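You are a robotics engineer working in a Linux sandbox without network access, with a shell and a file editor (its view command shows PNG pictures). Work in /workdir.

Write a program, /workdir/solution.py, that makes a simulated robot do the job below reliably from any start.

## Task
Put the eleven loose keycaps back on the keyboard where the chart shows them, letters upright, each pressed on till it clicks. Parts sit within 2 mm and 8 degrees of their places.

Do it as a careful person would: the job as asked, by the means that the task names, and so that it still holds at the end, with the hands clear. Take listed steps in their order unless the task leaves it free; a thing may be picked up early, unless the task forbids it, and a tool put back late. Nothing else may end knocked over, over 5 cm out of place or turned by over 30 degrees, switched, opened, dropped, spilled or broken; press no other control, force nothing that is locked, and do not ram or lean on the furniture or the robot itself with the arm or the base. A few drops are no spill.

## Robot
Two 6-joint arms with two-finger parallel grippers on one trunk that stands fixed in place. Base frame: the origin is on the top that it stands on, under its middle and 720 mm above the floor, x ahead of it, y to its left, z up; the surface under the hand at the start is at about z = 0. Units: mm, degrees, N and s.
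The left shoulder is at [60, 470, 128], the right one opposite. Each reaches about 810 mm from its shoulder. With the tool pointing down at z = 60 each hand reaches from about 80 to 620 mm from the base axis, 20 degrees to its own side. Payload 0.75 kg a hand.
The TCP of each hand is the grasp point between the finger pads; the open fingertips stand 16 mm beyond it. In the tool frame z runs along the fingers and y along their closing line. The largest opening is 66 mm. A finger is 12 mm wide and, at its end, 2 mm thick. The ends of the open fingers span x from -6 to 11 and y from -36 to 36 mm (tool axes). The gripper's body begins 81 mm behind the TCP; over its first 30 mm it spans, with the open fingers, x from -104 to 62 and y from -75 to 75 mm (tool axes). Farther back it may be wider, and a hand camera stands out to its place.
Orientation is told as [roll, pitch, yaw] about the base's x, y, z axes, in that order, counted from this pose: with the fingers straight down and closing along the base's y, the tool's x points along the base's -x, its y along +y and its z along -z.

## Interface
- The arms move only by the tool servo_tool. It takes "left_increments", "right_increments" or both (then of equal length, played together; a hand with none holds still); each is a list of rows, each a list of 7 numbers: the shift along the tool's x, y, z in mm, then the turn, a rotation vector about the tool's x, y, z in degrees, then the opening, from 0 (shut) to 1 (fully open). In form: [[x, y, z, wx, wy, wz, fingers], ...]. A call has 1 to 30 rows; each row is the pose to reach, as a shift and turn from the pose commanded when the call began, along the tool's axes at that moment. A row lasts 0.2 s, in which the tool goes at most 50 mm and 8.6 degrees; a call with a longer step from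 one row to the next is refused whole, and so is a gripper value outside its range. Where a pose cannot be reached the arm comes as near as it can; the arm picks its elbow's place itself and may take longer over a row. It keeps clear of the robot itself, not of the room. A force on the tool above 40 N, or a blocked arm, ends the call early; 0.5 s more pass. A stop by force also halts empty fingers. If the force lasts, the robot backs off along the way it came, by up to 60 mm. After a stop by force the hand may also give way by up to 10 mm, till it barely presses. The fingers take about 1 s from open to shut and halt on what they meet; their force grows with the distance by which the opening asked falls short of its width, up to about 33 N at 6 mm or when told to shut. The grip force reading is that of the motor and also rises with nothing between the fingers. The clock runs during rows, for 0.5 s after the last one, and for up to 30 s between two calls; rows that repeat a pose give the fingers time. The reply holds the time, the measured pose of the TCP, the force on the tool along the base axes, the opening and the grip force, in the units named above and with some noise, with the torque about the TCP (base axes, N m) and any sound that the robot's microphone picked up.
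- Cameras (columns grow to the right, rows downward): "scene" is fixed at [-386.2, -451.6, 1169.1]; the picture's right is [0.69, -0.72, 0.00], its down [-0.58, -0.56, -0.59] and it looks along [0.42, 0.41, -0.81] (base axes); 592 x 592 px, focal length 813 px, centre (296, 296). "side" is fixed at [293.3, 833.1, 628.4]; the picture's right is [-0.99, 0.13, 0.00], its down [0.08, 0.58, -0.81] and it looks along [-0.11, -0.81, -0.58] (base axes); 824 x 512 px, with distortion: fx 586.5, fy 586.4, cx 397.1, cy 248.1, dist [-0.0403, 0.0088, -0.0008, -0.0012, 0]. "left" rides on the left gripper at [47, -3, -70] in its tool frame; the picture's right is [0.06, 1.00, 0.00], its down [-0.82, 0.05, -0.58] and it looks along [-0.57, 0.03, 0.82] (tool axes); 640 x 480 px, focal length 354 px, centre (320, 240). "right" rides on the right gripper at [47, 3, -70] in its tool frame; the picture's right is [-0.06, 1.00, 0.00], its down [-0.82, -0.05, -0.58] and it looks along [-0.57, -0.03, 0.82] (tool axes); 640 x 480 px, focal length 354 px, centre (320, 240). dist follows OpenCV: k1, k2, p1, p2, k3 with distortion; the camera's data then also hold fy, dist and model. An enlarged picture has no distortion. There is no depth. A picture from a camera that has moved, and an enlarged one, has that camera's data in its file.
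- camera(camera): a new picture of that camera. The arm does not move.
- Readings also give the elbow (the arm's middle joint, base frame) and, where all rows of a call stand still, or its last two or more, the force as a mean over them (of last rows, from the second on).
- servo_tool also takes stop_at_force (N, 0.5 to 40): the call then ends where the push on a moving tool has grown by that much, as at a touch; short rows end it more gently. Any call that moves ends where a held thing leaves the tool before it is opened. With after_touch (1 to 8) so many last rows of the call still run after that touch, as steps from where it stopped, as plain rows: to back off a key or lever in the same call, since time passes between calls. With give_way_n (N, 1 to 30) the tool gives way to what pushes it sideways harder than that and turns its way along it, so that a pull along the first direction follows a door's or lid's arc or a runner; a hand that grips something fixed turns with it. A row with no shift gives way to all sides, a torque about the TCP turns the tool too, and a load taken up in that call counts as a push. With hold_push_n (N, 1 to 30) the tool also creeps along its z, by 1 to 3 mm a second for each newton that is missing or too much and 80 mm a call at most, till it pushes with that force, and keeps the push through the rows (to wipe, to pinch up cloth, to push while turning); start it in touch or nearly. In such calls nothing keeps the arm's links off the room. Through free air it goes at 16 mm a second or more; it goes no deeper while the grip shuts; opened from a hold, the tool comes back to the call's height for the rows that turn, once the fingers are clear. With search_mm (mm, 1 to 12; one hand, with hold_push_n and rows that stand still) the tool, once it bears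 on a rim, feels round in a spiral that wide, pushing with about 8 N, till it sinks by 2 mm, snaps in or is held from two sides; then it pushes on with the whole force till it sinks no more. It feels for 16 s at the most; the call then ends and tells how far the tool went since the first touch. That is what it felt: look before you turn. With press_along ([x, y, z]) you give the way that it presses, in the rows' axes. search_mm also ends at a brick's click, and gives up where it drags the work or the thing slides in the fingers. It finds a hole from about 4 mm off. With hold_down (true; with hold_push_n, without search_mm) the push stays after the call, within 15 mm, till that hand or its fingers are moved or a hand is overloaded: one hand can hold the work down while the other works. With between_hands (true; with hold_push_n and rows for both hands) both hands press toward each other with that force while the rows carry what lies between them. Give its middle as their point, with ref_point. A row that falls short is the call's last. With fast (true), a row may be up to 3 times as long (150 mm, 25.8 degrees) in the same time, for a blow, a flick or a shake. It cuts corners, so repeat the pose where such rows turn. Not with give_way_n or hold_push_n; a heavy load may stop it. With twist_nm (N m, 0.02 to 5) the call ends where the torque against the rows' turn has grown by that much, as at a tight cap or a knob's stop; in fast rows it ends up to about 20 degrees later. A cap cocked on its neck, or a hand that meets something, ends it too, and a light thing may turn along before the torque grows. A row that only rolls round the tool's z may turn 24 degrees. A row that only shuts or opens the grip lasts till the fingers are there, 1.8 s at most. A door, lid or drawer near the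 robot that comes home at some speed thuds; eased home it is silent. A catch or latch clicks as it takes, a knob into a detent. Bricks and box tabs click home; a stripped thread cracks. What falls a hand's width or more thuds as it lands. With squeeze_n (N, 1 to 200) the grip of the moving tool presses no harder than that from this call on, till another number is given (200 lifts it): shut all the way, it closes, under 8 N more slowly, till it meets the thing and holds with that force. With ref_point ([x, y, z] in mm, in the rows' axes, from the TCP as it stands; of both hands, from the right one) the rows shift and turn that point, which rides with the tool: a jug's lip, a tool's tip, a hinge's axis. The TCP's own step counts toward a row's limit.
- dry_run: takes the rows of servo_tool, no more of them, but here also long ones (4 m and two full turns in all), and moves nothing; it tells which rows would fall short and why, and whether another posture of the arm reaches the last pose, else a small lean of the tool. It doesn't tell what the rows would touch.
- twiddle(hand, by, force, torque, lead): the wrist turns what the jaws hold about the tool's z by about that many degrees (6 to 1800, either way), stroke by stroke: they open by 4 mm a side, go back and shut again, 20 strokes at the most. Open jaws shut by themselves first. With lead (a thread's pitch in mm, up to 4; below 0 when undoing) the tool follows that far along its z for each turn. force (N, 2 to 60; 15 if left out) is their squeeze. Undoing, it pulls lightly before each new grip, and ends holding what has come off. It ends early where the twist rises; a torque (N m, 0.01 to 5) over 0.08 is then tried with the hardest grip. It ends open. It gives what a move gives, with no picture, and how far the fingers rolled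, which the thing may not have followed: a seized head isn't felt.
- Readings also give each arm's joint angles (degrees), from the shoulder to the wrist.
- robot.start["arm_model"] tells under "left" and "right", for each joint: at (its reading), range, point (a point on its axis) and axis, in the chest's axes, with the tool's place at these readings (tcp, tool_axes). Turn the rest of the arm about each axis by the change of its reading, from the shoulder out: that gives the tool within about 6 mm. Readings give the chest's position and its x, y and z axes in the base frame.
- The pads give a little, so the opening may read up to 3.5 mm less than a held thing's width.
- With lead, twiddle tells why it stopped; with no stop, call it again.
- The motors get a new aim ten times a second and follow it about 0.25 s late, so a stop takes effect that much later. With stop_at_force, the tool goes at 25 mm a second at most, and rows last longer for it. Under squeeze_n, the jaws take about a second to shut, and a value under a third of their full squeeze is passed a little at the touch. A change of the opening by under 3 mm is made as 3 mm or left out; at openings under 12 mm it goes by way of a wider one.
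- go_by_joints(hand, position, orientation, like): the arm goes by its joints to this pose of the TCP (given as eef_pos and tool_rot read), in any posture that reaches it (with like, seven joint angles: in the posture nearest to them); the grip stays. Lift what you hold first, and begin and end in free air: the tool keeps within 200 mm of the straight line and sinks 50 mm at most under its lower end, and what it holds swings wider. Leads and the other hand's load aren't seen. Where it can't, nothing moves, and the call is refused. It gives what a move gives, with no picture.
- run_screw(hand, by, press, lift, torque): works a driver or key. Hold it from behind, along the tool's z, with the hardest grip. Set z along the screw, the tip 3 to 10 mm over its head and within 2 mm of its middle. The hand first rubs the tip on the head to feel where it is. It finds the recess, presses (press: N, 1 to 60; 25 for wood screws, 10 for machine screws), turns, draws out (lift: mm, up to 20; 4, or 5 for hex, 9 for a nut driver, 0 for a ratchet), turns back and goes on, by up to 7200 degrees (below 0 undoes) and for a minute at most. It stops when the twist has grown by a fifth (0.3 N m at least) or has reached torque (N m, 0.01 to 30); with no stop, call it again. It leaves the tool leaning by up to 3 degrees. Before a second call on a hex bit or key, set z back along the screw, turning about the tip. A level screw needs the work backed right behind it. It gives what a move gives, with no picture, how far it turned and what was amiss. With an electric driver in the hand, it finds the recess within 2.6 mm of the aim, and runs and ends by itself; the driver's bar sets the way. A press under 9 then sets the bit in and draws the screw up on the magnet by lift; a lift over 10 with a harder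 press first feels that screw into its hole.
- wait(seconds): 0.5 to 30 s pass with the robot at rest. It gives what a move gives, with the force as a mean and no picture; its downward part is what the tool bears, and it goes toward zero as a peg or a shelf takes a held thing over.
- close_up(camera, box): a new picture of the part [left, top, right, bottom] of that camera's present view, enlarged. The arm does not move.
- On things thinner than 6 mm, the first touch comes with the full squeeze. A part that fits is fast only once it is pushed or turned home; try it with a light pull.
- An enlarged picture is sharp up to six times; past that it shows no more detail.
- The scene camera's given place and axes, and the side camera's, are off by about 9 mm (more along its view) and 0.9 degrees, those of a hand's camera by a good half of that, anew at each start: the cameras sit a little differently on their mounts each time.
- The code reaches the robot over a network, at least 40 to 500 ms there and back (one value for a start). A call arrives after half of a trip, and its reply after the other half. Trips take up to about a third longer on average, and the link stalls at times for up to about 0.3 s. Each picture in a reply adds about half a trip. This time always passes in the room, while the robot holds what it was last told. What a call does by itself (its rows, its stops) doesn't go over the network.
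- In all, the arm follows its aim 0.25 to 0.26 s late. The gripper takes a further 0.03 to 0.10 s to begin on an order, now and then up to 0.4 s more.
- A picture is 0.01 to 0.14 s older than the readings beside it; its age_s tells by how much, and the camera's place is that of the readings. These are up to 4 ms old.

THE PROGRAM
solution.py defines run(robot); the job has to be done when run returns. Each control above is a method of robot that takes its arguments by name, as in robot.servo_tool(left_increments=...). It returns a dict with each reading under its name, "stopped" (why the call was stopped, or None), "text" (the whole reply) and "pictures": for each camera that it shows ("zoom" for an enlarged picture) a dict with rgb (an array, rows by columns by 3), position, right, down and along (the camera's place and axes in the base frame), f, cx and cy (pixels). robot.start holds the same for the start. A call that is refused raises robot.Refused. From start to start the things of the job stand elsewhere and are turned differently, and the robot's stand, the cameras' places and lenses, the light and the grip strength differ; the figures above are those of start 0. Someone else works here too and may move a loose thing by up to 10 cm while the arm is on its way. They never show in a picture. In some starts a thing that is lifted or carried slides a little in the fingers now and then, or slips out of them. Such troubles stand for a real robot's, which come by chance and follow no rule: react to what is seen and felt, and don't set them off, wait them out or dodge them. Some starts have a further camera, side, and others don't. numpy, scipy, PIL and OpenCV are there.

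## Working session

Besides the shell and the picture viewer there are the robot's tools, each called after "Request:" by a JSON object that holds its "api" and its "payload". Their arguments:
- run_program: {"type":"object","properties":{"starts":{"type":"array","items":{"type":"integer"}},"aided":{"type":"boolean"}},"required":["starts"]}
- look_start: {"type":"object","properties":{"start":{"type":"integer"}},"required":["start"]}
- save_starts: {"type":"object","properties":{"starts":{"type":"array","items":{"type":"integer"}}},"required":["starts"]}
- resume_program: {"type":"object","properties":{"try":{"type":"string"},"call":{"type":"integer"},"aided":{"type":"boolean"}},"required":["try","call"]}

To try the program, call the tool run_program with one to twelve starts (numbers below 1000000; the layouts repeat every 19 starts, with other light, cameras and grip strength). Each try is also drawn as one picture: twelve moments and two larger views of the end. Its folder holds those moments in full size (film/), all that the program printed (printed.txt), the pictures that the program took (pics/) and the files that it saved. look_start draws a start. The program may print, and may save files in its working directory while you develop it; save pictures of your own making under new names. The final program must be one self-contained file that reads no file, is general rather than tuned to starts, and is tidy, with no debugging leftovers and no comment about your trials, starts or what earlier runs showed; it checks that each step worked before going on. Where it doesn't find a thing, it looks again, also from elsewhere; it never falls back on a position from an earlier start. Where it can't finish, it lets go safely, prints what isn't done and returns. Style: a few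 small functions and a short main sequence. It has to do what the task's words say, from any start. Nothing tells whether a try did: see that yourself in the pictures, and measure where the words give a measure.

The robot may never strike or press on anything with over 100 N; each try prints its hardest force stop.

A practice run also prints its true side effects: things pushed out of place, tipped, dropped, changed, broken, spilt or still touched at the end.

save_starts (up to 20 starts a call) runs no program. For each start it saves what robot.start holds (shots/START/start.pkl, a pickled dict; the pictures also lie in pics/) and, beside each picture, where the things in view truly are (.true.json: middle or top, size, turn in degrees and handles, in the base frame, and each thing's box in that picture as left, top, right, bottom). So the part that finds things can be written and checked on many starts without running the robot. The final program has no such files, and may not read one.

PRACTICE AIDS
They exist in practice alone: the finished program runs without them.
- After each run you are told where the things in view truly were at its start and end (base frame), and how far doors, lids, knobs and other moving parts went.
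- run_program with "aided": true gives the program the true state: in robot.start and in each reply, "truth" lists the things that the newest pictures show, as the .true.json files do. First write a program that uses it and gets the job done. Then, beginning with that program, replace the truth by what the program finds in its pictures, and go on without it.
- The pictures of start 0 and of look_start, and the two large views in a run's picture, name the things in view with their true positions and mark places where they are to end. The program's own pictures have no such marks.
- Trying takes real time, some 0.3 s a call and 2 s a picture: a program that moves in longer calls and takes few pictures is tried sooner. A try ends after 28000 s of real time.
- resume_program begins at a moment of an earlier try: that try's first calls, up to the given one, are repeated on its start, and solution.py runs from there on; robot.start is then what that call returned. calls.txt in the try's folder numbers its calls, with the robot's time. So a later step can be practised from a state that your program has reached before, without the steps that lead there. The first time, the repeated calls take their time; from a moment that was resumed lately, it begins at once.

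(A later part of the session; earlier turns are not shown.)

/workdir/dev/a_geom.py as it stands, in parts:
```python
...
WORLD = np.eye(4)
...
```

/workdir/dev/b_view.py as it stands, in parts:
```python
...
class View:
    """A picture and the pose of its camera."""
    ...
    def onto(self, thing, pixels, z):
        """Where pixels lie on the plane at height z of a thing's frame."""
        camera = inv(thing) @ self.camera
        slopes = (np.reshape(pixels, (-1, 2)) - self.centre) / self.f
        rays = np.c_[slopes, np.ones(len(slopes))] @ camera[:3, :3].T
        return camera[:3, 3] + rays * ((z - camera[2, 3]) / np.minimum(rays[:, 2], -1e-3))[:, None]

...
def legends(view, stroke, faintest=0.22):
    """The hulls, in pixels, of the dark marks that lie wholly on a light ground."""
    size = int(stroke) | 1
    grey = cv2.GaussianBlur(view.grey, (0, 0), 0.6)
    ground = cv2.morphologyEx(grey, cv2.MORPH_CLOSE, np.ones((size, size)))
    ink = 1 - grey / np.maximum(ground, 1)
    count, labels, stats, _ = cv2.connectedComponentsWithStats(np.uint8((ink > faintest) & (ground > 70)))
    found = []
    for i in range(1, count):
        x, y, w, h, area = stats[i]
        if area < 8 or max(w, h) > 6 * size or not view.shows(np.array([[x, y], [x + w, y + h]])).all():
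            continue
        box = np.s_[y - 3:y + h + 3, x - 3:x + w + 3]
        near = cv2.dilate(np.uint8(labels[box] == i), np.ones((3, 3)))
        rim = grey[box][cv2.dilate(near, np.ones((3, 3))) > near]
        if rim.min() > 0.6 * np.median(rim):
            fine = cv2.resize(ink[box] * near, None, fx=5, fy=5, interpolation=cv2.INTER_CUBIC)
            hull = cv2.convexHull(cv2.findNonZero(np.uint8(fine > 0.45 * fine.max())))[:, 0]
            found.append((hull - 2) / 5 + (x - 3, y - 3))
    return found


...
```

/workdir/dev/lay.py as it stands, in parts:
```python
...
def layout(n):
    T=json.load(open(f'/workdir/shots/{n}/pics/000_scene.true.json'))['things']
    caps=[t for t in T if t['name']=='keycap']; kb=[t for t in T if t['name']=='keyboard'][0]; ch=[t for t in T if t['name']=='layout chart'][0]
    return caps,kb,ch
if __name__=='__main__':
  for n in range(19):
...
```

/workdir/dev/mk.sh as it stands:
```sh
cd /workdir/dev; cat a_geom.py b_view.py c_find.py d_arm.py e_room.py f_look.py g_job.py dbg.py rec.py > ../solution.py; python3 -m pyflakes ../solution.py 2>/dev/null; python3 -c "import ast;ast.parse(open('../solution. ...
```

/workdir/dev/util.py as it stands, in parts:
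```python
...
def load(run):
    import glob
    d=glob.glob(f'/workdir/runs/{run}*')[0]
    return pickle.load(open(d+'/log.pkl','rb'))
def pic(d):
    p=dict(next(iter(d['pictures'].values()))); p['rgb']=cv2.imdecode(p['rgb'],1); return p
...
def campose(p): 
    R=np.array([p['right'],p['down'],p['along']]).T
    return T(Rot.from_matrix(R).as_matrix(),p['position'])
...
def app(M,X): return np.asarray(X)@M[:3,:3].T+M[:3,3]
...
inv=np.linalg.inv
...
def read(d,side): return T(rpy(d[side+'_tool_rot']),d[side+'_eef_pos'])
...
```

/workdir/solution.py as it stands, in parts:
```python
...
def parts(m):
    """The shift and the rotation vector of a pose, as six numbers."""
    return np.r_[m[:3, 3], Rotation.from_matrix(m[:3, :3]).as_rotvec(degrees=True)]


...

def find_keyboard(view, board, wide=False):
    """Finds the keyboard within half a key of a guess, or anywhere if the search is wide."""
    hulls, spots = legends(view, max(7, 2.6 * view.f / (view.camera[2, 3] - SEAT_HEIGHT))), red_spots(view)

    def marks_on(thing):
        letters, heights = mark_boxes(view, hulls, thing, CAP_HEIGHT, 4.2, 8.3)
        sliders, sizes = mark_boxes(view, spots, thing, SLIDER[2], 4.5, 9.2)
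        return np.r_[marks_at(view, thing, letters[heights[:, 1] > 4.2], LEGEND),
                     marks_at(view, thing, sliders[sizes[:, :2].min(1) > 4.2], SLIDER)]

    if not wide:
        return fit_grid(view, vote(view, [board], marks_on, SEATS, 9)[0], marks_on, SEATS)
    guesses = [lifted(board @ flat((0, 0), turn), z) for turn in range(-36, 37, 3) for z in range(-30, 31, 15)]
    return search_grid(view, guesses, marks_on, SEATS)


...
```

View /workdir/start0/pics/000_scene.png

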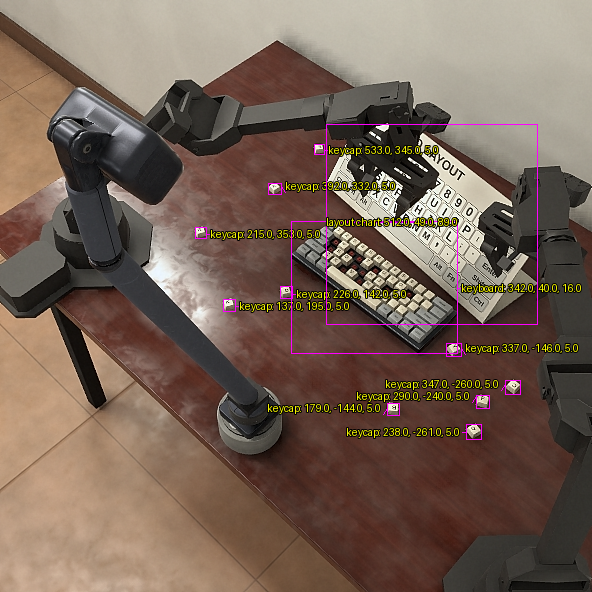

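View /workdir/start0/pics/000_side.png

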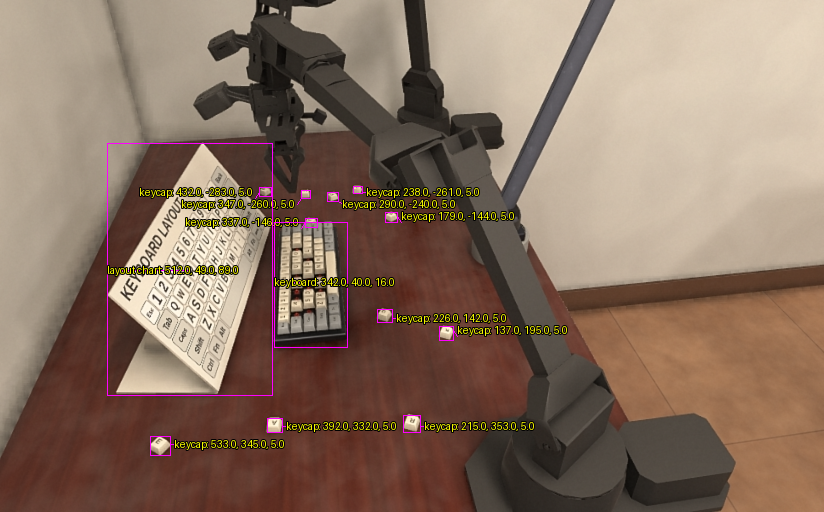

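```bash
cd /workdir/dev; cat > w1.py <<'E'
import pickle,numpy as np,cv2,util,lay
ims=[];ims2=[]
for n in range(19):
    s=pickle.load(open(f'/workdir/shots/{n}/start.pkl','rb'))
    P=s['pictures']
    if 'side' in P and len(ims)<6:
        im=P['side']['rgb'][...,::-1].copy(); cv2.putText(im,str(n),(4,26),0,1,(0,255,0),2); ims.append(cv2.resize(im,(618,384)))
    caps=lay.layout(n)[0]
    print(n,'side' in P,np.round(P['scene']['position']),s['chest position'],s['right_eef_pos'])
print(lay.layout(0))
cv2.imwrite('/tmp/a.png',np.vstack([np.hstack(ims[i:i+2]) for i in range(0,6,2)]))
E
python3 w1.py
```

```text
0 True [-386. -452. 1169.] [0.0, 0.2, 128.0] [364.9, -201.1, 219.0]
1 True [220. 976. 392.] [0.1, 0.1, 128.1] [317.8, -155.0, 241.6]
2 True [539. 839. 664.] [0.1, -0.0, 128.0] [311.7, -166.0, 289.3]
3 True [-115. -174.  991.] [-0.1, 0.0, 128.0] [302.2, -289.6, 338.8]
4 True [-197.  706.  719.] [-0.0, -0.0, 128.1] [277.0, -219.1, 310.0]
5 True [466. 866. 303.] [-0.0, 0.1, 128.2] [337.6, -101.3, 217.4]
6 True [118. 828. 372.] [0.1, 0.1, 128.1] [305.7, -285.7, 329.2]
7 True [145. 869. 478.] [0.1, -0.1, 128.1] [336.3, -247.7, 259.6]
8 True [ 459. 1167.  611.] [0.1, -0.2, 128.2] [354.7, -219.5, 239.1]
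9 True [384. 901. 313.] [0.1, -0.1, 128.0] [356.7, -216.2, 219.1]
10 True [-337.  963.  793.] [0.0, -0.0, 128.2] [334.9, -248.5, 244.9]
11 True [-469.  434.  520.] [0.0, -0.1, 127.9] [329.7, -255.8, 291.2]
12 True [204. 842. 319.] [-0.0, 0.0, 128.1] [400.4, -446.6, 274.4]
13 True [-96.  -7. 633.] [-0.1, -0.1, 127.9] [312.6, -439.4, 253.1]
14 True [566. 797. 410.] [0.0, -0.3, 128.1] [368.8, -194.8, 218.6]
15 True [-65. 699. 722.] [0.1, 0.0, 128.0] [320.7, -267.8, 281.3]
16 True [-268. -348.  928.] [-0.0, 0.1, 128.0] [324.3, -139.1, 248.0]
17 True [ 381. 1155.  645.] [0.0, 0.1, 127.9] [283.2, -211.6, 314.2]
18 True [-130.  596.  834.] [0.3, -0.0, 128.2] [410.8, -284.5, 219.1]
([{'name': 'keycap', 'centre': [238.0, -261.0, 5.0], 'size': [18.0, 18.0, 10.0], 'yaw': -15.0, 'tilt': 0, 'foot_top_z': [0.0, 10.0], 'box': [466, 424, 481, 439]}, {'name': 'keycap', 'centre': [533.0, 345.0, 5.0], 'size': [18.0, 18.0, 10.0], 'yaw': 143.0, 'tilt': 0, 'foot_top_z': [0.0, 10.0], 'box': [314, 144, 324, 154]}, {'name': 'keycap', 'centre': [215.0, 353.0, 5.0], 'size': [18.0, 18.0, 10.0], 'yaw': -26.0, 'tilt': 0, 'foot_top_z': [0.0, 10.0], 'box': [195, 227, 206, 238]}, {'name': 'keycap', 'centre': [337.0, -146.0, 5.0], 'size': [18.0, 18.0, 10.0], 'yaw': -107.0, 'tilt': 0, 'foot_top_z': [0.0, 10.0], 'box': [446, 343, 461, 356]}, {'name': 'keycap', 'centre': [432.0, -283.0, 5.0], 'size': [18.0, 18.0, 10.0], 'yaw': -132.0, 'tilt': 0, 'foot_top_z': [0.0, 10.0]}, {'name': 'keycap', 'centre': [392.0, 332.0, 5.0], 'size': [18.0, 18.0, 10.0], 'yaw': -7.0, 'tilt': 0, 'foot_top_z': [0.0, 10.0], 'box': [268, 183, 281, 194]}, {'name': 'keycap', 'centre': [290.0, -240.0, 5.0], 'size': [18.0, 18.0, 10.0], 'yaw': -65.0, 'tilt': 0, 'foot_top_z': [0.0, 10.0], 'box': [476, 395, 489, 408]}, {'name': 'keycap', 'centre':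 [226.0, 142.0, 5.0], 'size': [18.0, 18.0, 10.0], 'yaw': 149.0, 'tilt': 0, 'foot_top_z': [0.0, 10.0], 'box': [280, 286, 292, 298]}, {'name': 'keycap', 'centre': [137.0, 195.0, 5.0], 'size': [18.0, 18.0, 10.0], 'yaw': -28.0, 'tilt': 0, 'foot_top_z': [0.0, 10.0], 'box': [223, 299, 235, 311]}, {'name': 'keycap', 'centre': [347.0, -260.0, 5.0], 'size': [18.0, 18.0, 10.0], 'yaw': 89.0, 'tilt': 0, 'foot_top_z': [0.0, 10.0], 'box': [505, 380, 520, 394]}, {'name': 'keycap', 'centre': [179.0, -144.0, 5.0], 'size': [18.0, 18.0, 10.0], 'yaw': 128.0, 'tilt': 0, 'foot_top_z': [0.0, 10.0], 'box': [387, 403, 399, 415]}], {'name': 'keyboard', 'centre': [342.0, 40.0, 16.0], 'size': [298.0, 108.0, 32.0], 'yaw': -90.0, 'tilt': 0, 'foot_top_z': [0.0, 32.0], 'box': [291, 221, 457, 353]}, {'name': 'layout chart', 'centre': [512.0, 49.0, 89.0], 'size': [420.0, 143.0, 179.0], 'yaw': -98.0, 'tilt': 0, 'foot_top_z': [0.0, 179.0], 'box': [326, 124, 537, 324]})
```

View /tmp/a.png

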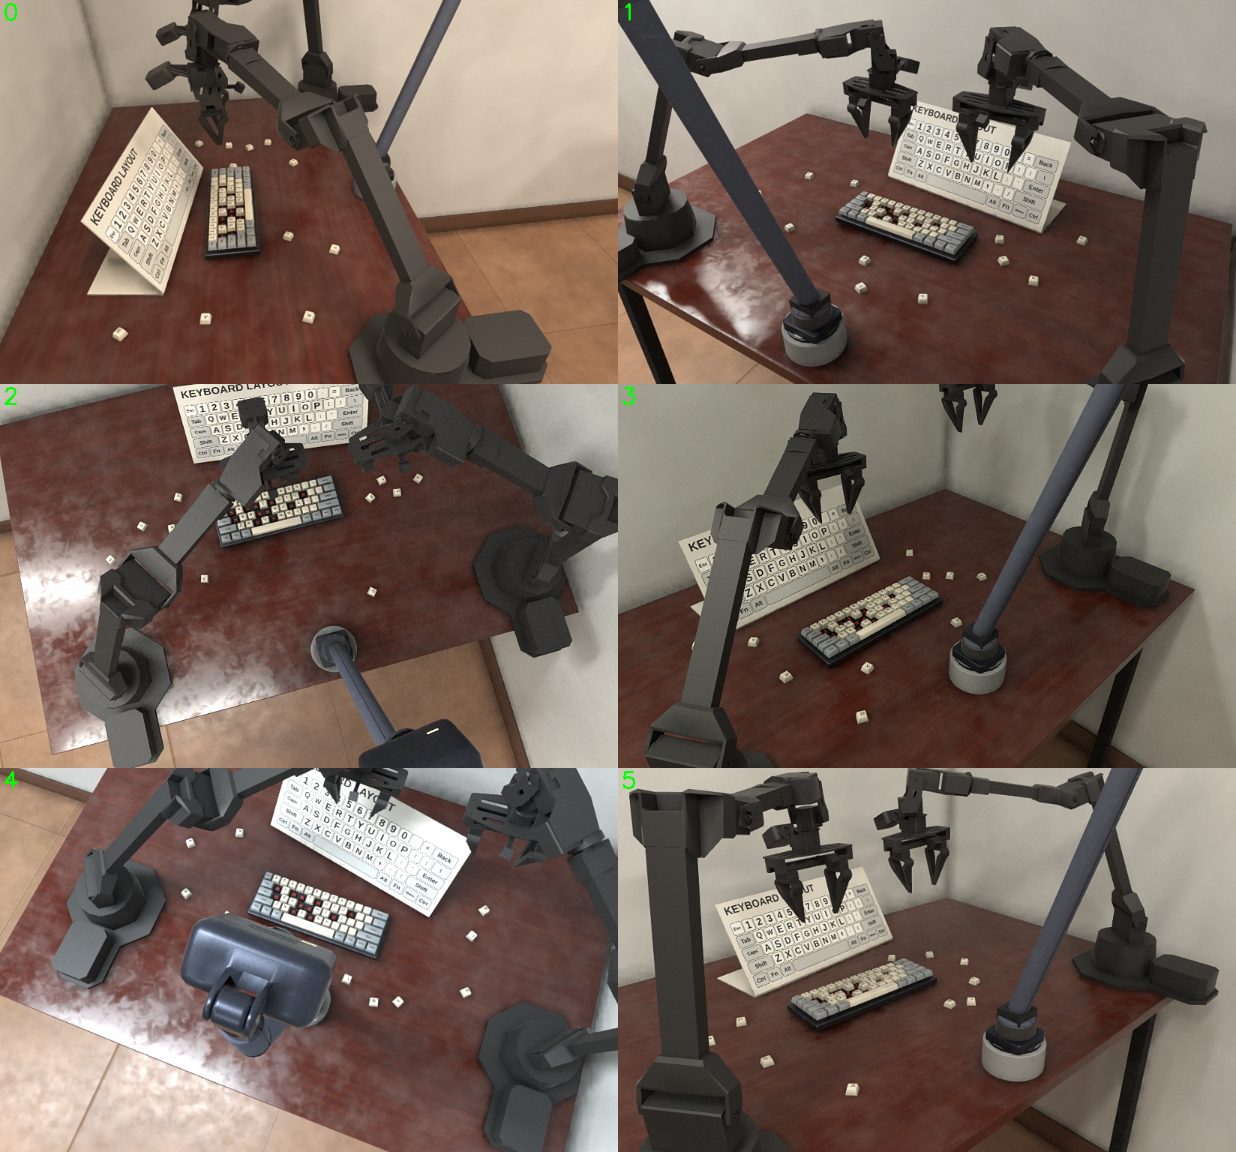

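```bash
cd /workdir/dev; cat > w2.py <<'E'
import pickle,numpy as np,cv2,util,lay,sys
def rect(p,z,x0,x1,y0,y1,res):
    xs=np.arange(x1,x0,-res); ys=np.arange(y1,y0,-res)
    X=np.stack([*np.meshgrid(xs,ys,indexing='ij'),np.full((len(xs),len(ys)),z)],-1).reshape(-1,3)
    M=util.inv(util.campose(p)); Y=util.app(M,X)
    K=np.array([[p['f'],0,p['cx']],[0,p.get('fy',p['f']),p['cy']],[0,0,1.]])
    d=np.array(p['dist'],float) if p.get('dist') is not None else np.zeros(5)
    uv=cv2.projectPoints(Y,np.zeros(3),np.zeros(3),K,d)[0].reshape(len(xs),len(ys),2).astype(np.float32)
    uv[(Y[:,2]<10).reshape(len(xs),len(ys))]=-9
    im=cv2.remap(p['rgb'][...,::-1].copy(),uv,None,cv2.INTER_LINEAR)
    for y in (-500,-550,-600,-650):
        c=int((y1-y)/res); im[::4,c]=(0,255,0)
    for x in (650,700,750,800):
        if x<x1: r=int((x1-x)/res); im[r,::4]=(0,255,0)
    return im
ims=[]
for n,c in ((0,'side'),(1,'side'),(2,'side'),(3,'side'),(4,'side'),(5,'side'),(0,'scene'),(7,'scene'),(8,'scene'),(10,'scene'),(12,'scene'),(15,'scene')):
    P=pickle.load(open(f'/workdir/shots/{n}/start.pkl','rb'))['pictures']
    im=rect(P[c],0,-200,850,-700,-100,2.8); cv2.putText(im,f'{n}{c}',(4,26),0,.6,(0,255,0),2); ims.append(im)
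cv2.imwrite('/tmp/a.png',np.vstack([np.hstack(ims[i:i+6]) for i in range(0,12,6)]))
for n in range(19):
    C=np.array([c['centre'] for c in lay.layout(n)[0]]); print(n,len(C),'ymin',C[C[:,1].argmin()][:2],'xmax',C[C[:,0].argmax()][:2],'ymax',C[C[:,1].argmax()][:2],'xmin',C[C[:,0].argmin()][:2],lay.layout(n)[1]['centre'][:2],lay.layout(n)[2]['centre'][:2],lay.layout(n)[2]['yaw'])
E
python3 w2.py
```

```text
0 11 ymin [ 432. -283.] xmax [533. 345.] ymax [215. 353.] xmin [137. 195.] [342.0, 40.0] [512.0, 49.0] -98.0
1 11 ymin [ 494. -303.] xmax [ 494. -303.] ymax [282. 419.] xmin [141.  12.] [342.0, 40.0] [567.0, -17.0] -95.0
2 10 ymin [ 337. -307.] xmax [436. 259.] ymax [329. 444.] xmin [ 103. -123.] [342.0, 40.0] [555.0, -12.0] -96.0
3 11 ymin [ 143. -260.] xmax [414. 338.] ymax [414. 338.] xmin [ 61. 214.] [242.0, 40.0] [488.0, 83.0] -88.0
4 11 ymin [ 140. -309.] xmax [ 335. -299.] ymax [254. 379.] xmin [  52. -134.] [192.0, 40.0] [388.0, 3.0] -102.0
5 11 ymin [ 326. -231.] xmax [ 456. -119.] ymax [386. 345.] xmin [113. 235.] [342.0, 40.0] [592.0, 15.0] -81.0
6 11 ymin [ 297. -384.] xmax [430. 230.] ymax [393. 317.] xmin [ 133. -225.] [292.0, -10.0] [513.0, -51.0] -78.0
7 11 ymin [ 273. -454.] xmax [ 390. -278.] ymax [308. 423.] xmin [ 165. -115.] [292.0, -10.0] [453.0, -19.0] -90.0
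8 11 ymin [ 146. -327.] xmax [420. 359.] ymax [420. 359.] xmin [ 63. 129.] [242.0, 40.0] [484.0, 52.0] -81.0
9 11 ymin [ 492. -352.] xmax [499. 347.] ymax [371. 358.] xmin [216. -86.] [342.0, 40.0] [577.0, 61.0] -81.0
10 11 ymin [ 254. -332.] xmax [511. 301.] ymax [294. 420.] xmin [ 14. 259.] [242.0, 40.0] [472.0, 23.0] -84.0
11 11 ymin [ 217. -392.] xmax [473. 261.] ymax [229. 281.] xmin [ 40. 214.] [242.0, 40.0] [495.0, -6.0] -82.0
12 11 ymin [ 356. -417.] xmax [520. 186.] ymax [317. 326.] xmin [  82. -273.] [342.0, -60.0] [486.0, -63.0] -89.0
13 11 ymin [ 244. -453.] xmax [ 374. -202.] ymax [207. 349.] xmin [ 90. 189.] [242.0, -10.0] [450.0, 83.0] -89.0
14 11 ymin [ 313. -318.] xmax [470. 333.] ymax [307. 364.] xmin [175. -97.] [342.0, 40.0] [545.0, -21.0] -90.0
15 11 ymin [ 218. -380.] xmax [345. 311.] ymax [267. 375.] xmin [ 37. 209.] [242.0, 40.0] [429.0, 46.0] -93.0
16 11 ymin [ 627. -278.] xmax [ 627. -278.] ymax [337. 478.] xmin [119. -81.] [342.0, 40.0] [575.0, 5.0] -95.0
17 11 ymin [ 341. -401.] xmax [457. 168.] ymax [447. 362.] xmin [157. 320.] [342.0, 40.0] [576.0, 72.0] -86.0
18 11 ymin [ 433. -321.] xmax [ 477. -252.] ymax [230. 381.] xmin [133. 119.] [342.0, 40.0] [568.0, 41.0] -96.0
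```

View /tmp/a.png

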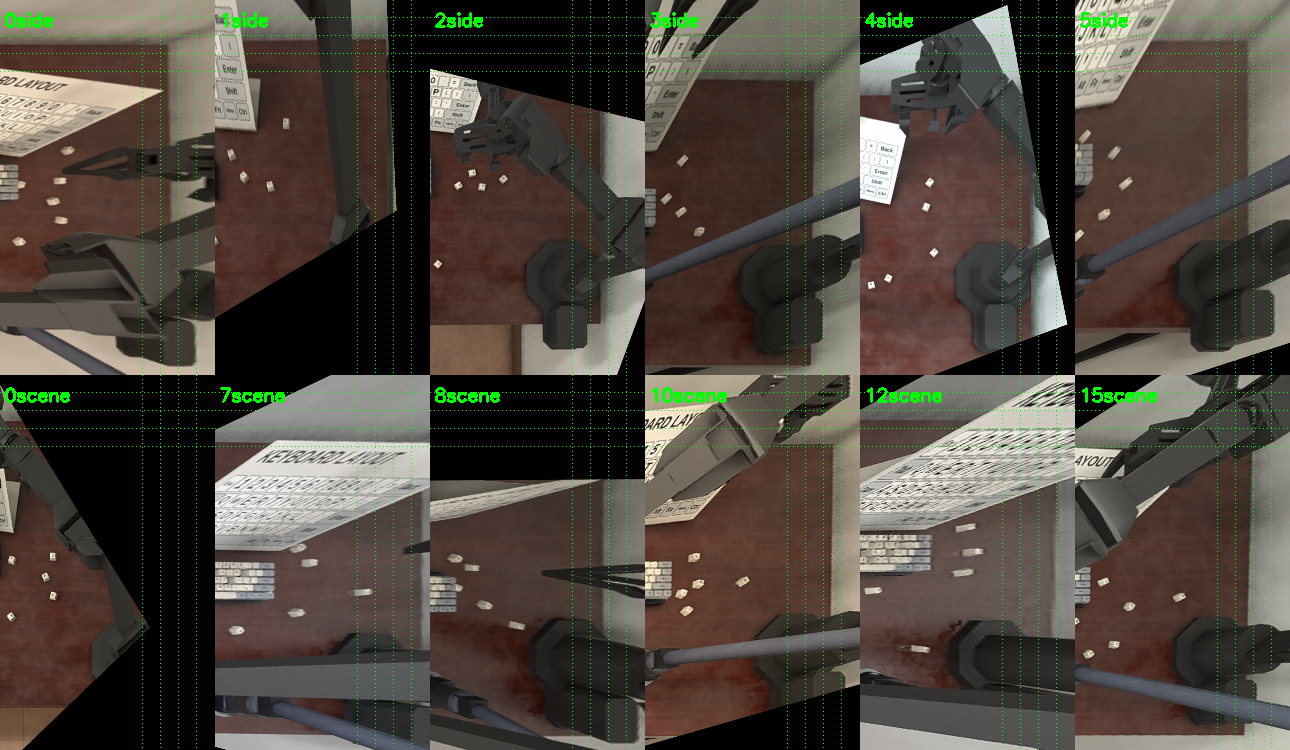

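```bash
cd /workdir/dev; cat > w3.py <<'E'
import pickle,numpy as np,cv2,util,itertools
ims=[]
for n,c,side in ((0,'side','left'),(1,'side','right'),(2,'side','right'),(2,'side','left'),(3,'side','left'),(5,'side','left'),(4,'side','left'),(0,'scene','left')):
    s=pickle.load(open(f'/workdir/shots/{n}/start.pkl','rb')); p=s['pictures'][c]
    q=s[side+'_joint angles']; sg=1 if side=='left' else -1
    a=np.radians(-sg*q[0]); b=np.radians(q[1])
    d=np.array([np.cos(a),np.sin(a),0]); w=np.array([-np.sin(a),np.cos(a),0]); z=np.array([0,0,1.])
    up=d*np.sin(b)+z*np.cos(b); fw=d*np.cos(b)-z*np.sin(b)
    O=np.array([60,470*sg,128])
    X=np.array([O+fw*r+up*h+w*k for r in (-15,60) for h in (275,315) for k in (-50,50)]+[O+fw*60+up*300]+[O+[75*np.cos(t),75*np.sin(t),-60] for t in np.arange(12)*np.pi/6])
    M=util.inv(util.campose(p)); Y=util.app(M,X)
    K=np.array([[p['f'],0,p['cx']],[0,p.get('fy',p['f']),p['cy']],[0,0,1.]])
    dd=np.array(p['dist'],float) if p.get('dist') is not None else np.zeros(5)
    uv=cv2.projectPoints(Y,np.zeros(3),np.zeros(3),K,dd)[0].reshape(-1,2)
    im=np.clip(p['rgb'][...,::-1].astype(float)*1.8,0,255).astype(np.uint8).copy()
    for i,j in itertools.combinations(range(8),2):
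        if bin(i^j).count('1')==1: cv2.line(im,tuple(np.int32(uv[i])),tuple(np.int32(uv[j])),(0,255,0),1)
    for u in uv[8:]: cv2.circle(im,tuple(np.int32(u)),2,(0,0,255),-1)
    cx,cy=np.int32(uv[8]); im=cv2.copyMakeBorder(im,300,300,300,300,0)
    cx=np.clip(cx,0,im.shape[1]-600);cy=np.clip(cy,0,im.shape[0]-600)
    ims.append(im[cy+300-120:cy+300+200,cx+300-150:cx+300+150])
cv2.imwrite('/tmp/a.png',np.vstack([np.hstack(ims[i:i+4]) for i in range(0,8,4)]))
E
python3 w3.py; cat t11.py | head -30
```

```text
import util,pickle,sys,time,json
for f in ('a_geom','b_view','c_find','d_arm','e_room'): exec(open(f+'.py').read())
for n in (4,12,16):
    L=util.load(f'010_start{n}'); caps=np.array([t['centre'] for t in L[0][2]['truth'] if t['name']=='keycap']); S={i:[] for i in range(len(caps))}; F=[]
    for d in [d for k,_,d in L if d.get('tag')=='survey' and k=='camera']:
        v=View(util.pic(d),d['camera']); room=Room(); room.board,room.chart=d['board'],d['chart']; t=time.time()
        P,sc=light_spots(v,finger_mask(v,d['tool'],66,2))
        for p,s in zip(P,sc):
            if not room.in_sight(v,p): continue
            g=norm(caps-p,axis=1)
            if g.min()<20: S[g.argmin()].append(f'{s:.1f}/{g.min():.0f}')
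            else: F.append((p[:2].round().tolist(),round(float(s),1)))
    print(n,time.time()-t,[' '.join(x) for x in S.values()],'\nfalse',F)
L=util.load('007')
for k,_,d in L:
    if k=='close_up':
        v=View(util.pic(d)); t=time.time(); c=find_cap(v,flat([215,353]),20); print(c and (parts(c.pose),c.legend),time.time()-t); g=c.glyph; break
L=util.load('010_start16'); d=[d for k,_,d in L if d.get('tag')=='chart' and k=='close_up'][0]; r,G=find_chart(View(util.pic(d),d['camera']),d['board'])
N='1234567890QWERTYUIOPASDFGHJKLZXCVBNM'
print(sorted([(round(float(g@x),2),N[k]) for k,x in G.items()])[::-1][:6])
K=[k for k in G if N[k] in 'QERYPAFGKCB']; print(sorted([(round(float(G[a]@G[b]),2),N[a]+N[b]) for a in K for b in K if a<b])[::-1][:8])
```

View /tmp/a.png

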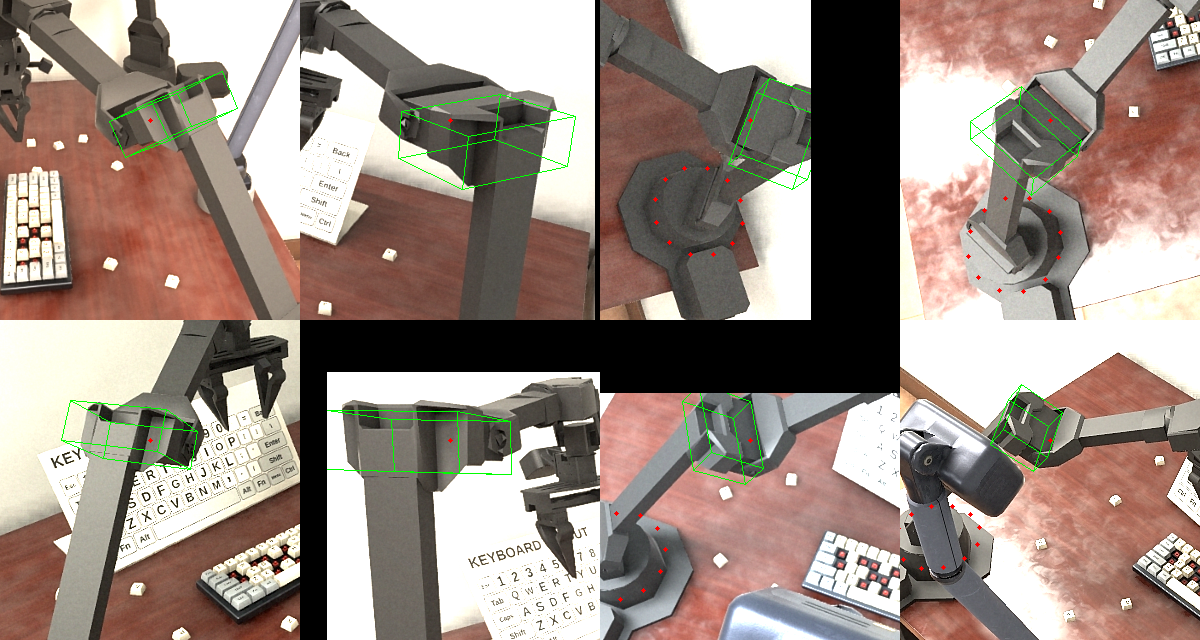

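```bash
cd /workdir/dev; cat > w4.py <<'E'
import util,pickle,sys,time,json
for f in ('a_geom','b_view','c_find','d_arm','e_room'): exec(open(f+'.py').read())
ims=[]
for n in (4,12,16):
    L=util.load(f'010_start{n}')
    D=[d for k,_,d in L if d.get('tag')=='survey' and k=='camera']; out=[]
    for j,d in enumerate(D):
        v=View(util.pic(d),d['camera'])
        red=cv2.erode(np.uint8(v.smooth[...,0]>1.3*v.smooth[...,1]+3),np.ones((7,7)))
        ys,xs=np.nonzero(red); P=v.onto(WORLD,np.c_[xs,ys],0)
        out.append(int(np.percentile(P[:,0],99.8)))
        if j in (2,4,7,9):
            im=v.rgb[...,::-1].astype(np.uint8).copy(); im[::2,::2][red[::2,::2]>0]=(0,255,0); ims.append(cv2.resize(im,(320,240),interpolation=cv2.INTER_AREA))
    print(n,d['board'][0,3].round()+393,out)
while len(ims)%4: ims.append(ims[0]*0)
cv2.imwrite('/tmp/a.png',np.vstack([np.hstack(ims[i:i+4]) for i in range(0,len(ims),4)]))
E
python3 w4.py
```

```text
4 581.0 [558, 565, 567, 571, 574, 555, 559, 564, 567, 570]
12 734.0 [705, 715, 720, 723, 724, 686, 704, 713, 720, 721]
16 734.0 [711, 715, 719, 722, 725, 709, 711, 716, 720, 722]
```

View /tmp/a.png

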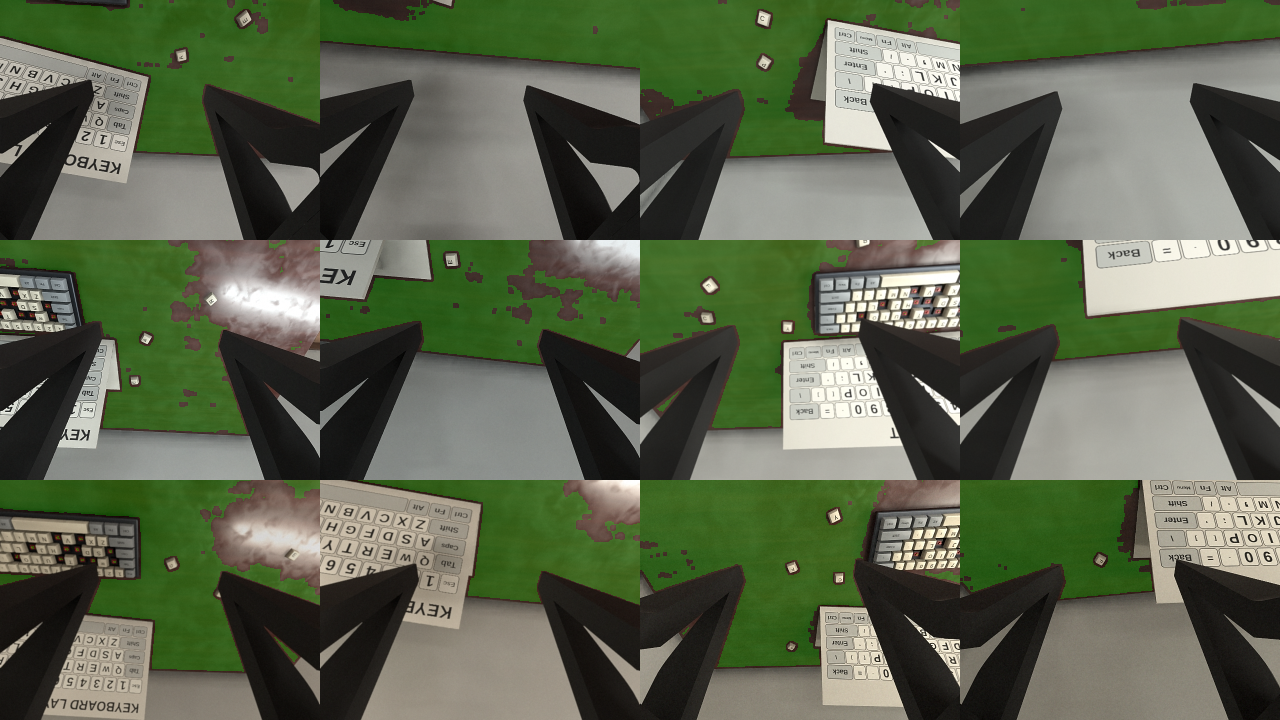

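```bash
cd /workdir/dev; cat > h2.py <<'E'
import util
for f in ('a_geom','b_view','c_find'): exec(open(f+'.py').read())
L=util.load('011'); ims=[]
for i in (124,304,324,590):
    v=View(util.pic(L[i][2])); sc=v.f/88
    size=int(2.6*sc)|1
    grey=cv2.GaussianBlur(v.grey,(0,0),.6); ground=cv2.morphologyEx(grey,cv2.MORPH_CLOSE,np.ones((size,size))); ink=1-grey/np.maximum(ground,1)
    H=legends(v,2.6*sc); print(i,sc,len(H),[np.ptp(h,axis=0).round() for h in H],ground[280:340:20,300:360:20].round())
    im=np.clip(v.rgb[...,::-1]*1.5,0,255).astype(np.uint8).copy(); im[(ink>.22)&(ground>70)]=(0,255,0); im[(ink>.22)&(ground<=70)]=(255,0,0)
    for h in H: cv2.polylines(im,[np.int32(h)],True,(0,0,255),2)
    ims.append(cv2.resize(im,(480,360)))
cv2.imwrite('/tmp/a.png',np.vstack([np.hstack(ims[:2]),np.hstack(ims[2:])]))
E
python3 h2.py
```

```text
124 12.890909090909092 5 [array([65., 77.]), array([62., 73.]), array([22.,  3.]), array([18., 55.]), array([9., 2.])] [[105. 107. 102.]
 [114. 112. 102.]
 [118. 113. 112.]]
304 12.763636363636364 1 [array([15.,  2.])] [[ 95.  97.  91.]
 [ 95.  97.  94.]
 [101. 102.  99.]]
324 14.323863636363637 2 [array([17., 37.]), array([8., 3.])] [[80. 83. 81.]
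 [80. 86. 85.]
 [85. 89. 86.]]
590 14.430681818181819 4 [array([ 3., 16.]), array([69., 68.]), array([ 16., 110.]), array([84., 78.])] [[163. 170. 165.]
 [163. 174. 173.]
 [175. 180. 184.]]
```

View /tmp/a.png

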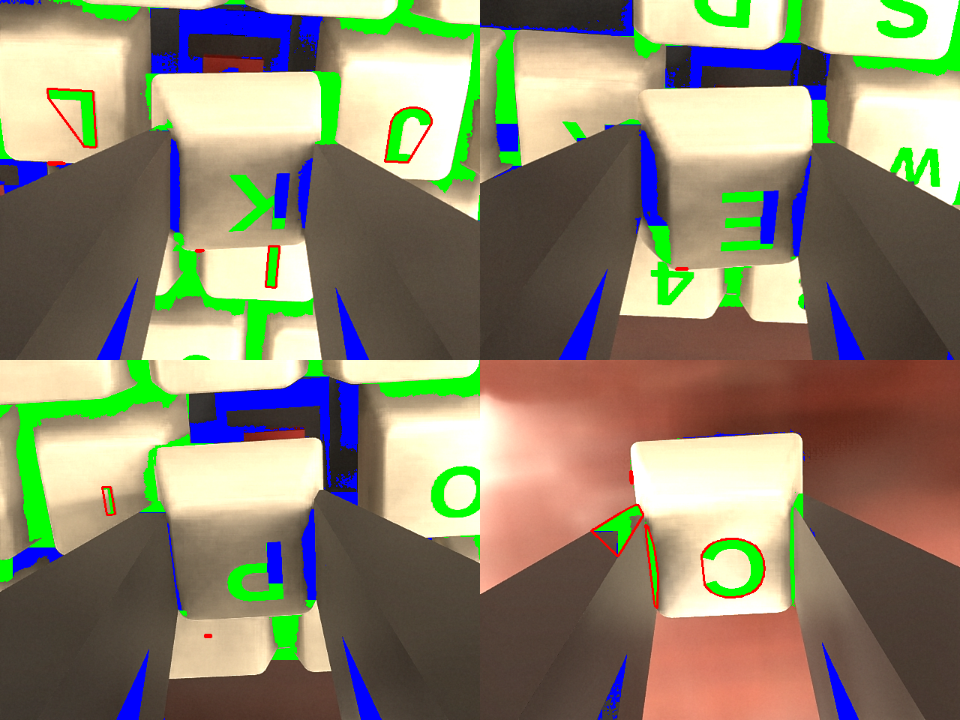

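```bash
cd /workdir/dev; cat > replay.py <<'E'
"""replay(run) re-runs a run's own solution.py on its log; gives the vision calls as (name, log index, args, result)."""
import util,glob,os,pickle,cv2,numpy as np
class Fake:
    def __init__(s,L):
        s.L=L; s.i=0; s.start=s.un(L[0][2]); s.log=[0]
    class Refused(Exception): pass
    def un(s,d):
        d=dict(d); d['pictures']={c:dict(p,rgb=cv2.imdecode(p['rgb'],1)) for c,p in d['pictures'].items()}; return d
    def __getattr__(s,name):
        def g(**kw):
            s.i+=1; s.log.append(0)
            if s.i>=len(s.L) or s.L[s.i][0]!=name: raise SystemExit(f'diverged at {s.i}')
            return s.un(s.L[s.i][2])
        return g
def replay(run,names=('find_cap','find_keyboard','light_spots')):
    d=glob.glob(f'/workdir/runs/{run}*')[0]; L=pickle.load(open(d+'/log.pkl','rb'))
    ns={}; cwd=os.getcwd(); os.chdir('/tmp'); exec(open(d+'/solution.py').read(),ns); os.chdir(cwd)
    robot=Fake(L); calls=[]
    def wrap(n,f):
        def g(view,*a,**k):
            r=f(view,*a,**k); calls.append((n,robot.i,view.camera.copy(),a,k,r and tuple(r) if n!='light_spots' else r)); return r
        return g
    for n in names: ns[n]=wrap(n,ns[n])
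    try: ns['body'](robot)
    except SystemExit as e: print(e)
    return L,calls
if __name__=='__main__':
    import sys
    L,calls=replay(sys.argv[1]); pickle.dump(calls,open(glob.glob(f'/workdir/runs/{sys.argv[1]}*')[0]+'/vision.pkl','wb')); print(len(calls))
E
time python3 replay.py 011
python3 - <<'E'
import re
s=open('/workdir/dev/b_view.py').read()
s=s.replace("""    count, labels, stats, _ = cv2.connectedComponentsWithStats(np.uint8((ink > faintest) & (ground > 70)))
""","""    marks = (ink > faintest) & (ground > 0.15 * ground.max())
    count, labels, stats, _ = cv2.connectedComponentsWithStats(np.uint8(marks))
""").replace("rim.min() > 0.6 * np.median(rim)","rim.min() > 0.5 * np.median(rim)")
open('/workdir/dev/b_view.py','w').write(s)
E
cat > v1.py <<'E'
import util,pickle,glob,sys,time
for f in ('a_geom','b_view','c_find'): exec(open(f+'.py').read())
d=glob.glob(f'/workdir/runs/{sys.argv[1]}*')[0]; L=util.load(sys.argv[1]); n=0
for name,i,cam,a,k,r in pickle.load(open(d+'/vision.pkl','rb')):
    v=View(util.pic(L[i][2]),cam)
    if name=='light_spots': continue
    t=time.time(); s=globals()[name](v,*a,**k); t=time.time()-t; n+=1
    if (s is None)!=(r is None): print(name,i,'now',s and parts(inv(a[0])@s.pose),'before',r is not None)
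    elif s is None: print(name,i,'none')
    elif abs(parts(inv(s.pose)@r[0])).max()>.3 or (name=='find_keyboard' and (s.lettered!=r[1] or s.bare!=r[2])): print(name,i,parts(inv(s.pose)@r[0]),(s.lettered-r[1],r[1]-s.lettered) if name=='find_keyboard' else '')
print(n)
E
python3 v1.py 011
```

```text
130
find_keyboard 34 [-0.01 -0.    0.    0.    0.05  0.  ] ({11}, set())
find_keyboard 123 [-0.   -0.01 -0.01 -0.04  0.04 -0.  ] ({17}, set())
find_cap 124 now [-1.49 -0.25 -1.64  0.   -0.    4.09] before False
find_keyboard 165 [ 0.   -0.01  0.   -0.03 -0.01 -0.  ] ({4}, set())
find_keyboard 188 [ 0.   -0.01  0.01 -0.04 -0.01 -0.  ] ({4}, set())
find_cap 304 none
find_cap 324 now [ 0.08  0.06 -0.6  -0.    0.    0.27] before False
find_cap 444 none
find_cap 606 none
104
real	0m50.388s
user	0m48.648s
sys	0m2.039s
```

```bash
cd /workdir/dev; sed -n '1,4p;24,100p' ../runs/011*/out.txt | grep -v "^kb\|^held\|^down\|^direct" | cut -c1-150
```

```text
mount 1 0.9951923076923077
arm 6 [341.45 40.95 -89.69] [-0. -0.01 0.34 -0.59 0.28 -0.48 0. 0. 0.53 -0.02 -0.05 0. 3.39 -0.14 -0. -0.07 -0.4 0. ] [10, 12, 13, 15, 19, 20, 23, 24,
mount 1 1.0
arm 6 [343.81 37.22 -89.78] [1.38 0.12 -0.15 -5.7 -0.23 0.88 -2.84 3.19 -0.28 0.02 0.09 0. 4.23 0.6 0.25 -0.36 0.07 0. ] [10, 12, 13, 15, 19, 20, 23, 
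try 3.2 True [3.01 1.15 7.38 0.23 -0.09 0.1 ]
 [2.94 2.4 5.95 0.42 -0.49] [-0.7 2.5 2.6] 
 [2.84 2.39 5.45 0.42 -0.49] [-1.4 4.1 5.3] 
 [2.55 2.29 4.86 0.42 -0.49] [-3.4 6.9 10.7] 
 [2.68 2.39 4.75 0.42 -0.59] [-4.2 8.6 16.4] 
 [2.71 2.38 4.75 0.42 -0.69] [-5.9 11. 20.3] 
 [2.81 2.34 4.63 0.62 -0.99] [-6.6 11.1 23. ] 
 [2.84 2.47 4.62 0.72 -1.09] [-7.2 13. 27.5] 
try 2.6 False [2.63 1.3 7.31 0.1 -0.08 0.04]
 [2.58 1.06 5.02 -0. 0.02] [-3. 4.1 13.2] 
 [2.55 1.08 4.91 0.1 -0.18] [-1.4 3.9 16.5] 
 [2.62 1.11 4.8 0.19 -0.38] [-3.9 6.3 19.9] 
 [2.74 1.24 4.79 0.29 -0.48] [-4.2 7.2 21.1] 
 [2.77 1.27 4.68 0.39 -0.58] [-6.5 9.5 26. ] 
 [2.83 1.36 4.67 0.38 -0.78] [-8.7 12.1 31.7] 
 [2.93 1.5 4.57 0.48 -0.78] [-10.4 14. 34.5] 
try 2.1 True [2.21 1.26 6.35 -0.13 -0.05 -0.08]
 [1.88 1.46 4.63 0.17 -0.25] [0.7 1.2 10.1] 
 [1.96 1.49 4.51 0.27 -0.45] [-0.8 2.5 13.1] 
 [1.89 1.56 4.4 0.47 -0.55] [-3. 4.4 16.1] 
 [1.3 1.75 2.3 0.47 -0.55] [-3.8 5.1 15.6] 
 [1.3 1.35 1.71 0.47 -0.55] [-5.9 7.3 16.9] 
 [1.16 0.87 1.09 0.57 -0.75] [-6.9 8.7 20.4] 
 [0.08 -0. -0.78 0.37 -0.55] [-8.4 11.6 25.7] snap
cap A [392.81 329.77 -0.04 -0. -0.04 -6.71] [1. 0.49]
try 3.2 True [1.82 2.35 5.79 -0.36 0.01 -0.52]
 [2.4 2.82 5.46 0.15 -0.19] [-4.1 1.4 12.3] 
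 [2.47 2.75 5.45 0.25 -0.39] [-4.5 4.3 15.5] 
 [2.47 2.78 5.34 0.35 -0.39] [-6.9 7.7 19.4] 
 [2.58 2.84 5.32 0.55 -0.69] [-9.4 7.4 22.5] 
 [2.61 2.87 5.22 0.65 -0.79] [-9.7 10.3 28.2] 
 [2.65 2.9 5.21 0.75 -0.89] [-12.5 12.9 33.1] 
 [2.2 2.57 5.52 0.64 -0.79] [-2.5 3. -0.3] 
try 2.6 True [1.33 2.07 6.84 0.15 -0.05 0.14]
 [0.23 0.24 0.81 -0.76 0.14] [-2.2 2.3 8.1] 
 [-0.18 0.03 -0.49 -0.77 0.14] [-3.9 3.7 13.9] snap
cap E [534.3 343.11 1.39 -0. -0. 143.53] [0.99 0.83]
try 3.2 True [2.47 -2.01 6.44 -0.06 -0.05 -0.08]
 [2.3 -1.79 5.33 0.04 -0.15] [-3.1 3. 16.1] 
 [2.33 -1.66 5.12 0.14 -0.25] [-5.6 7.2 18.8] 
 [2.4 -1.73 5.11 0.24 -0.45] [-6.7 7.5 22.8] 
 [2.43 -1.7 4.9 0.34 -0.55] [-7. 9.6 26.7] 
 [2.46 -1.67 4.9 0.44 -0.65] [-9.6 12.1 32.4] 
 [2.46 -1.54 4.79 0.53 -0.65] [-12. 13. 35.4] 
 [2.25 -1.44 5.59 0.53 -0.65] [-2.8 3.3 0.2] 
try 2.6 False [3.35 -0.45 8.38 0.62 -0.11 0.23]
 [3.4 -0.81 5.18 0.51 -0.31] [2.6 -4.3 22.7] 
 [3.28 -0.72 5.08 0.5 -0.31] [2. -3.1 28.2] 
 [3.32 -0.59 4.97 0.6 -0.41] [1. -0.9 33.5] 
 [3.34 -0.49 4.87 0.6 -0.51] [-1. 1.3 37. ] 
 [3.18 -0.56 5.66 0.7 -0.61] [-2.5 3.3 -0.8] 
 [3.41 -0.43 5.65 0.8 -0.71] [-1.5 2.7 1.8] 
 [3.65 -0.1 5.65 0.9 -0.81] [-2.2 1.9 6.6] 
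TROUBLE the cap has slipped 305
```

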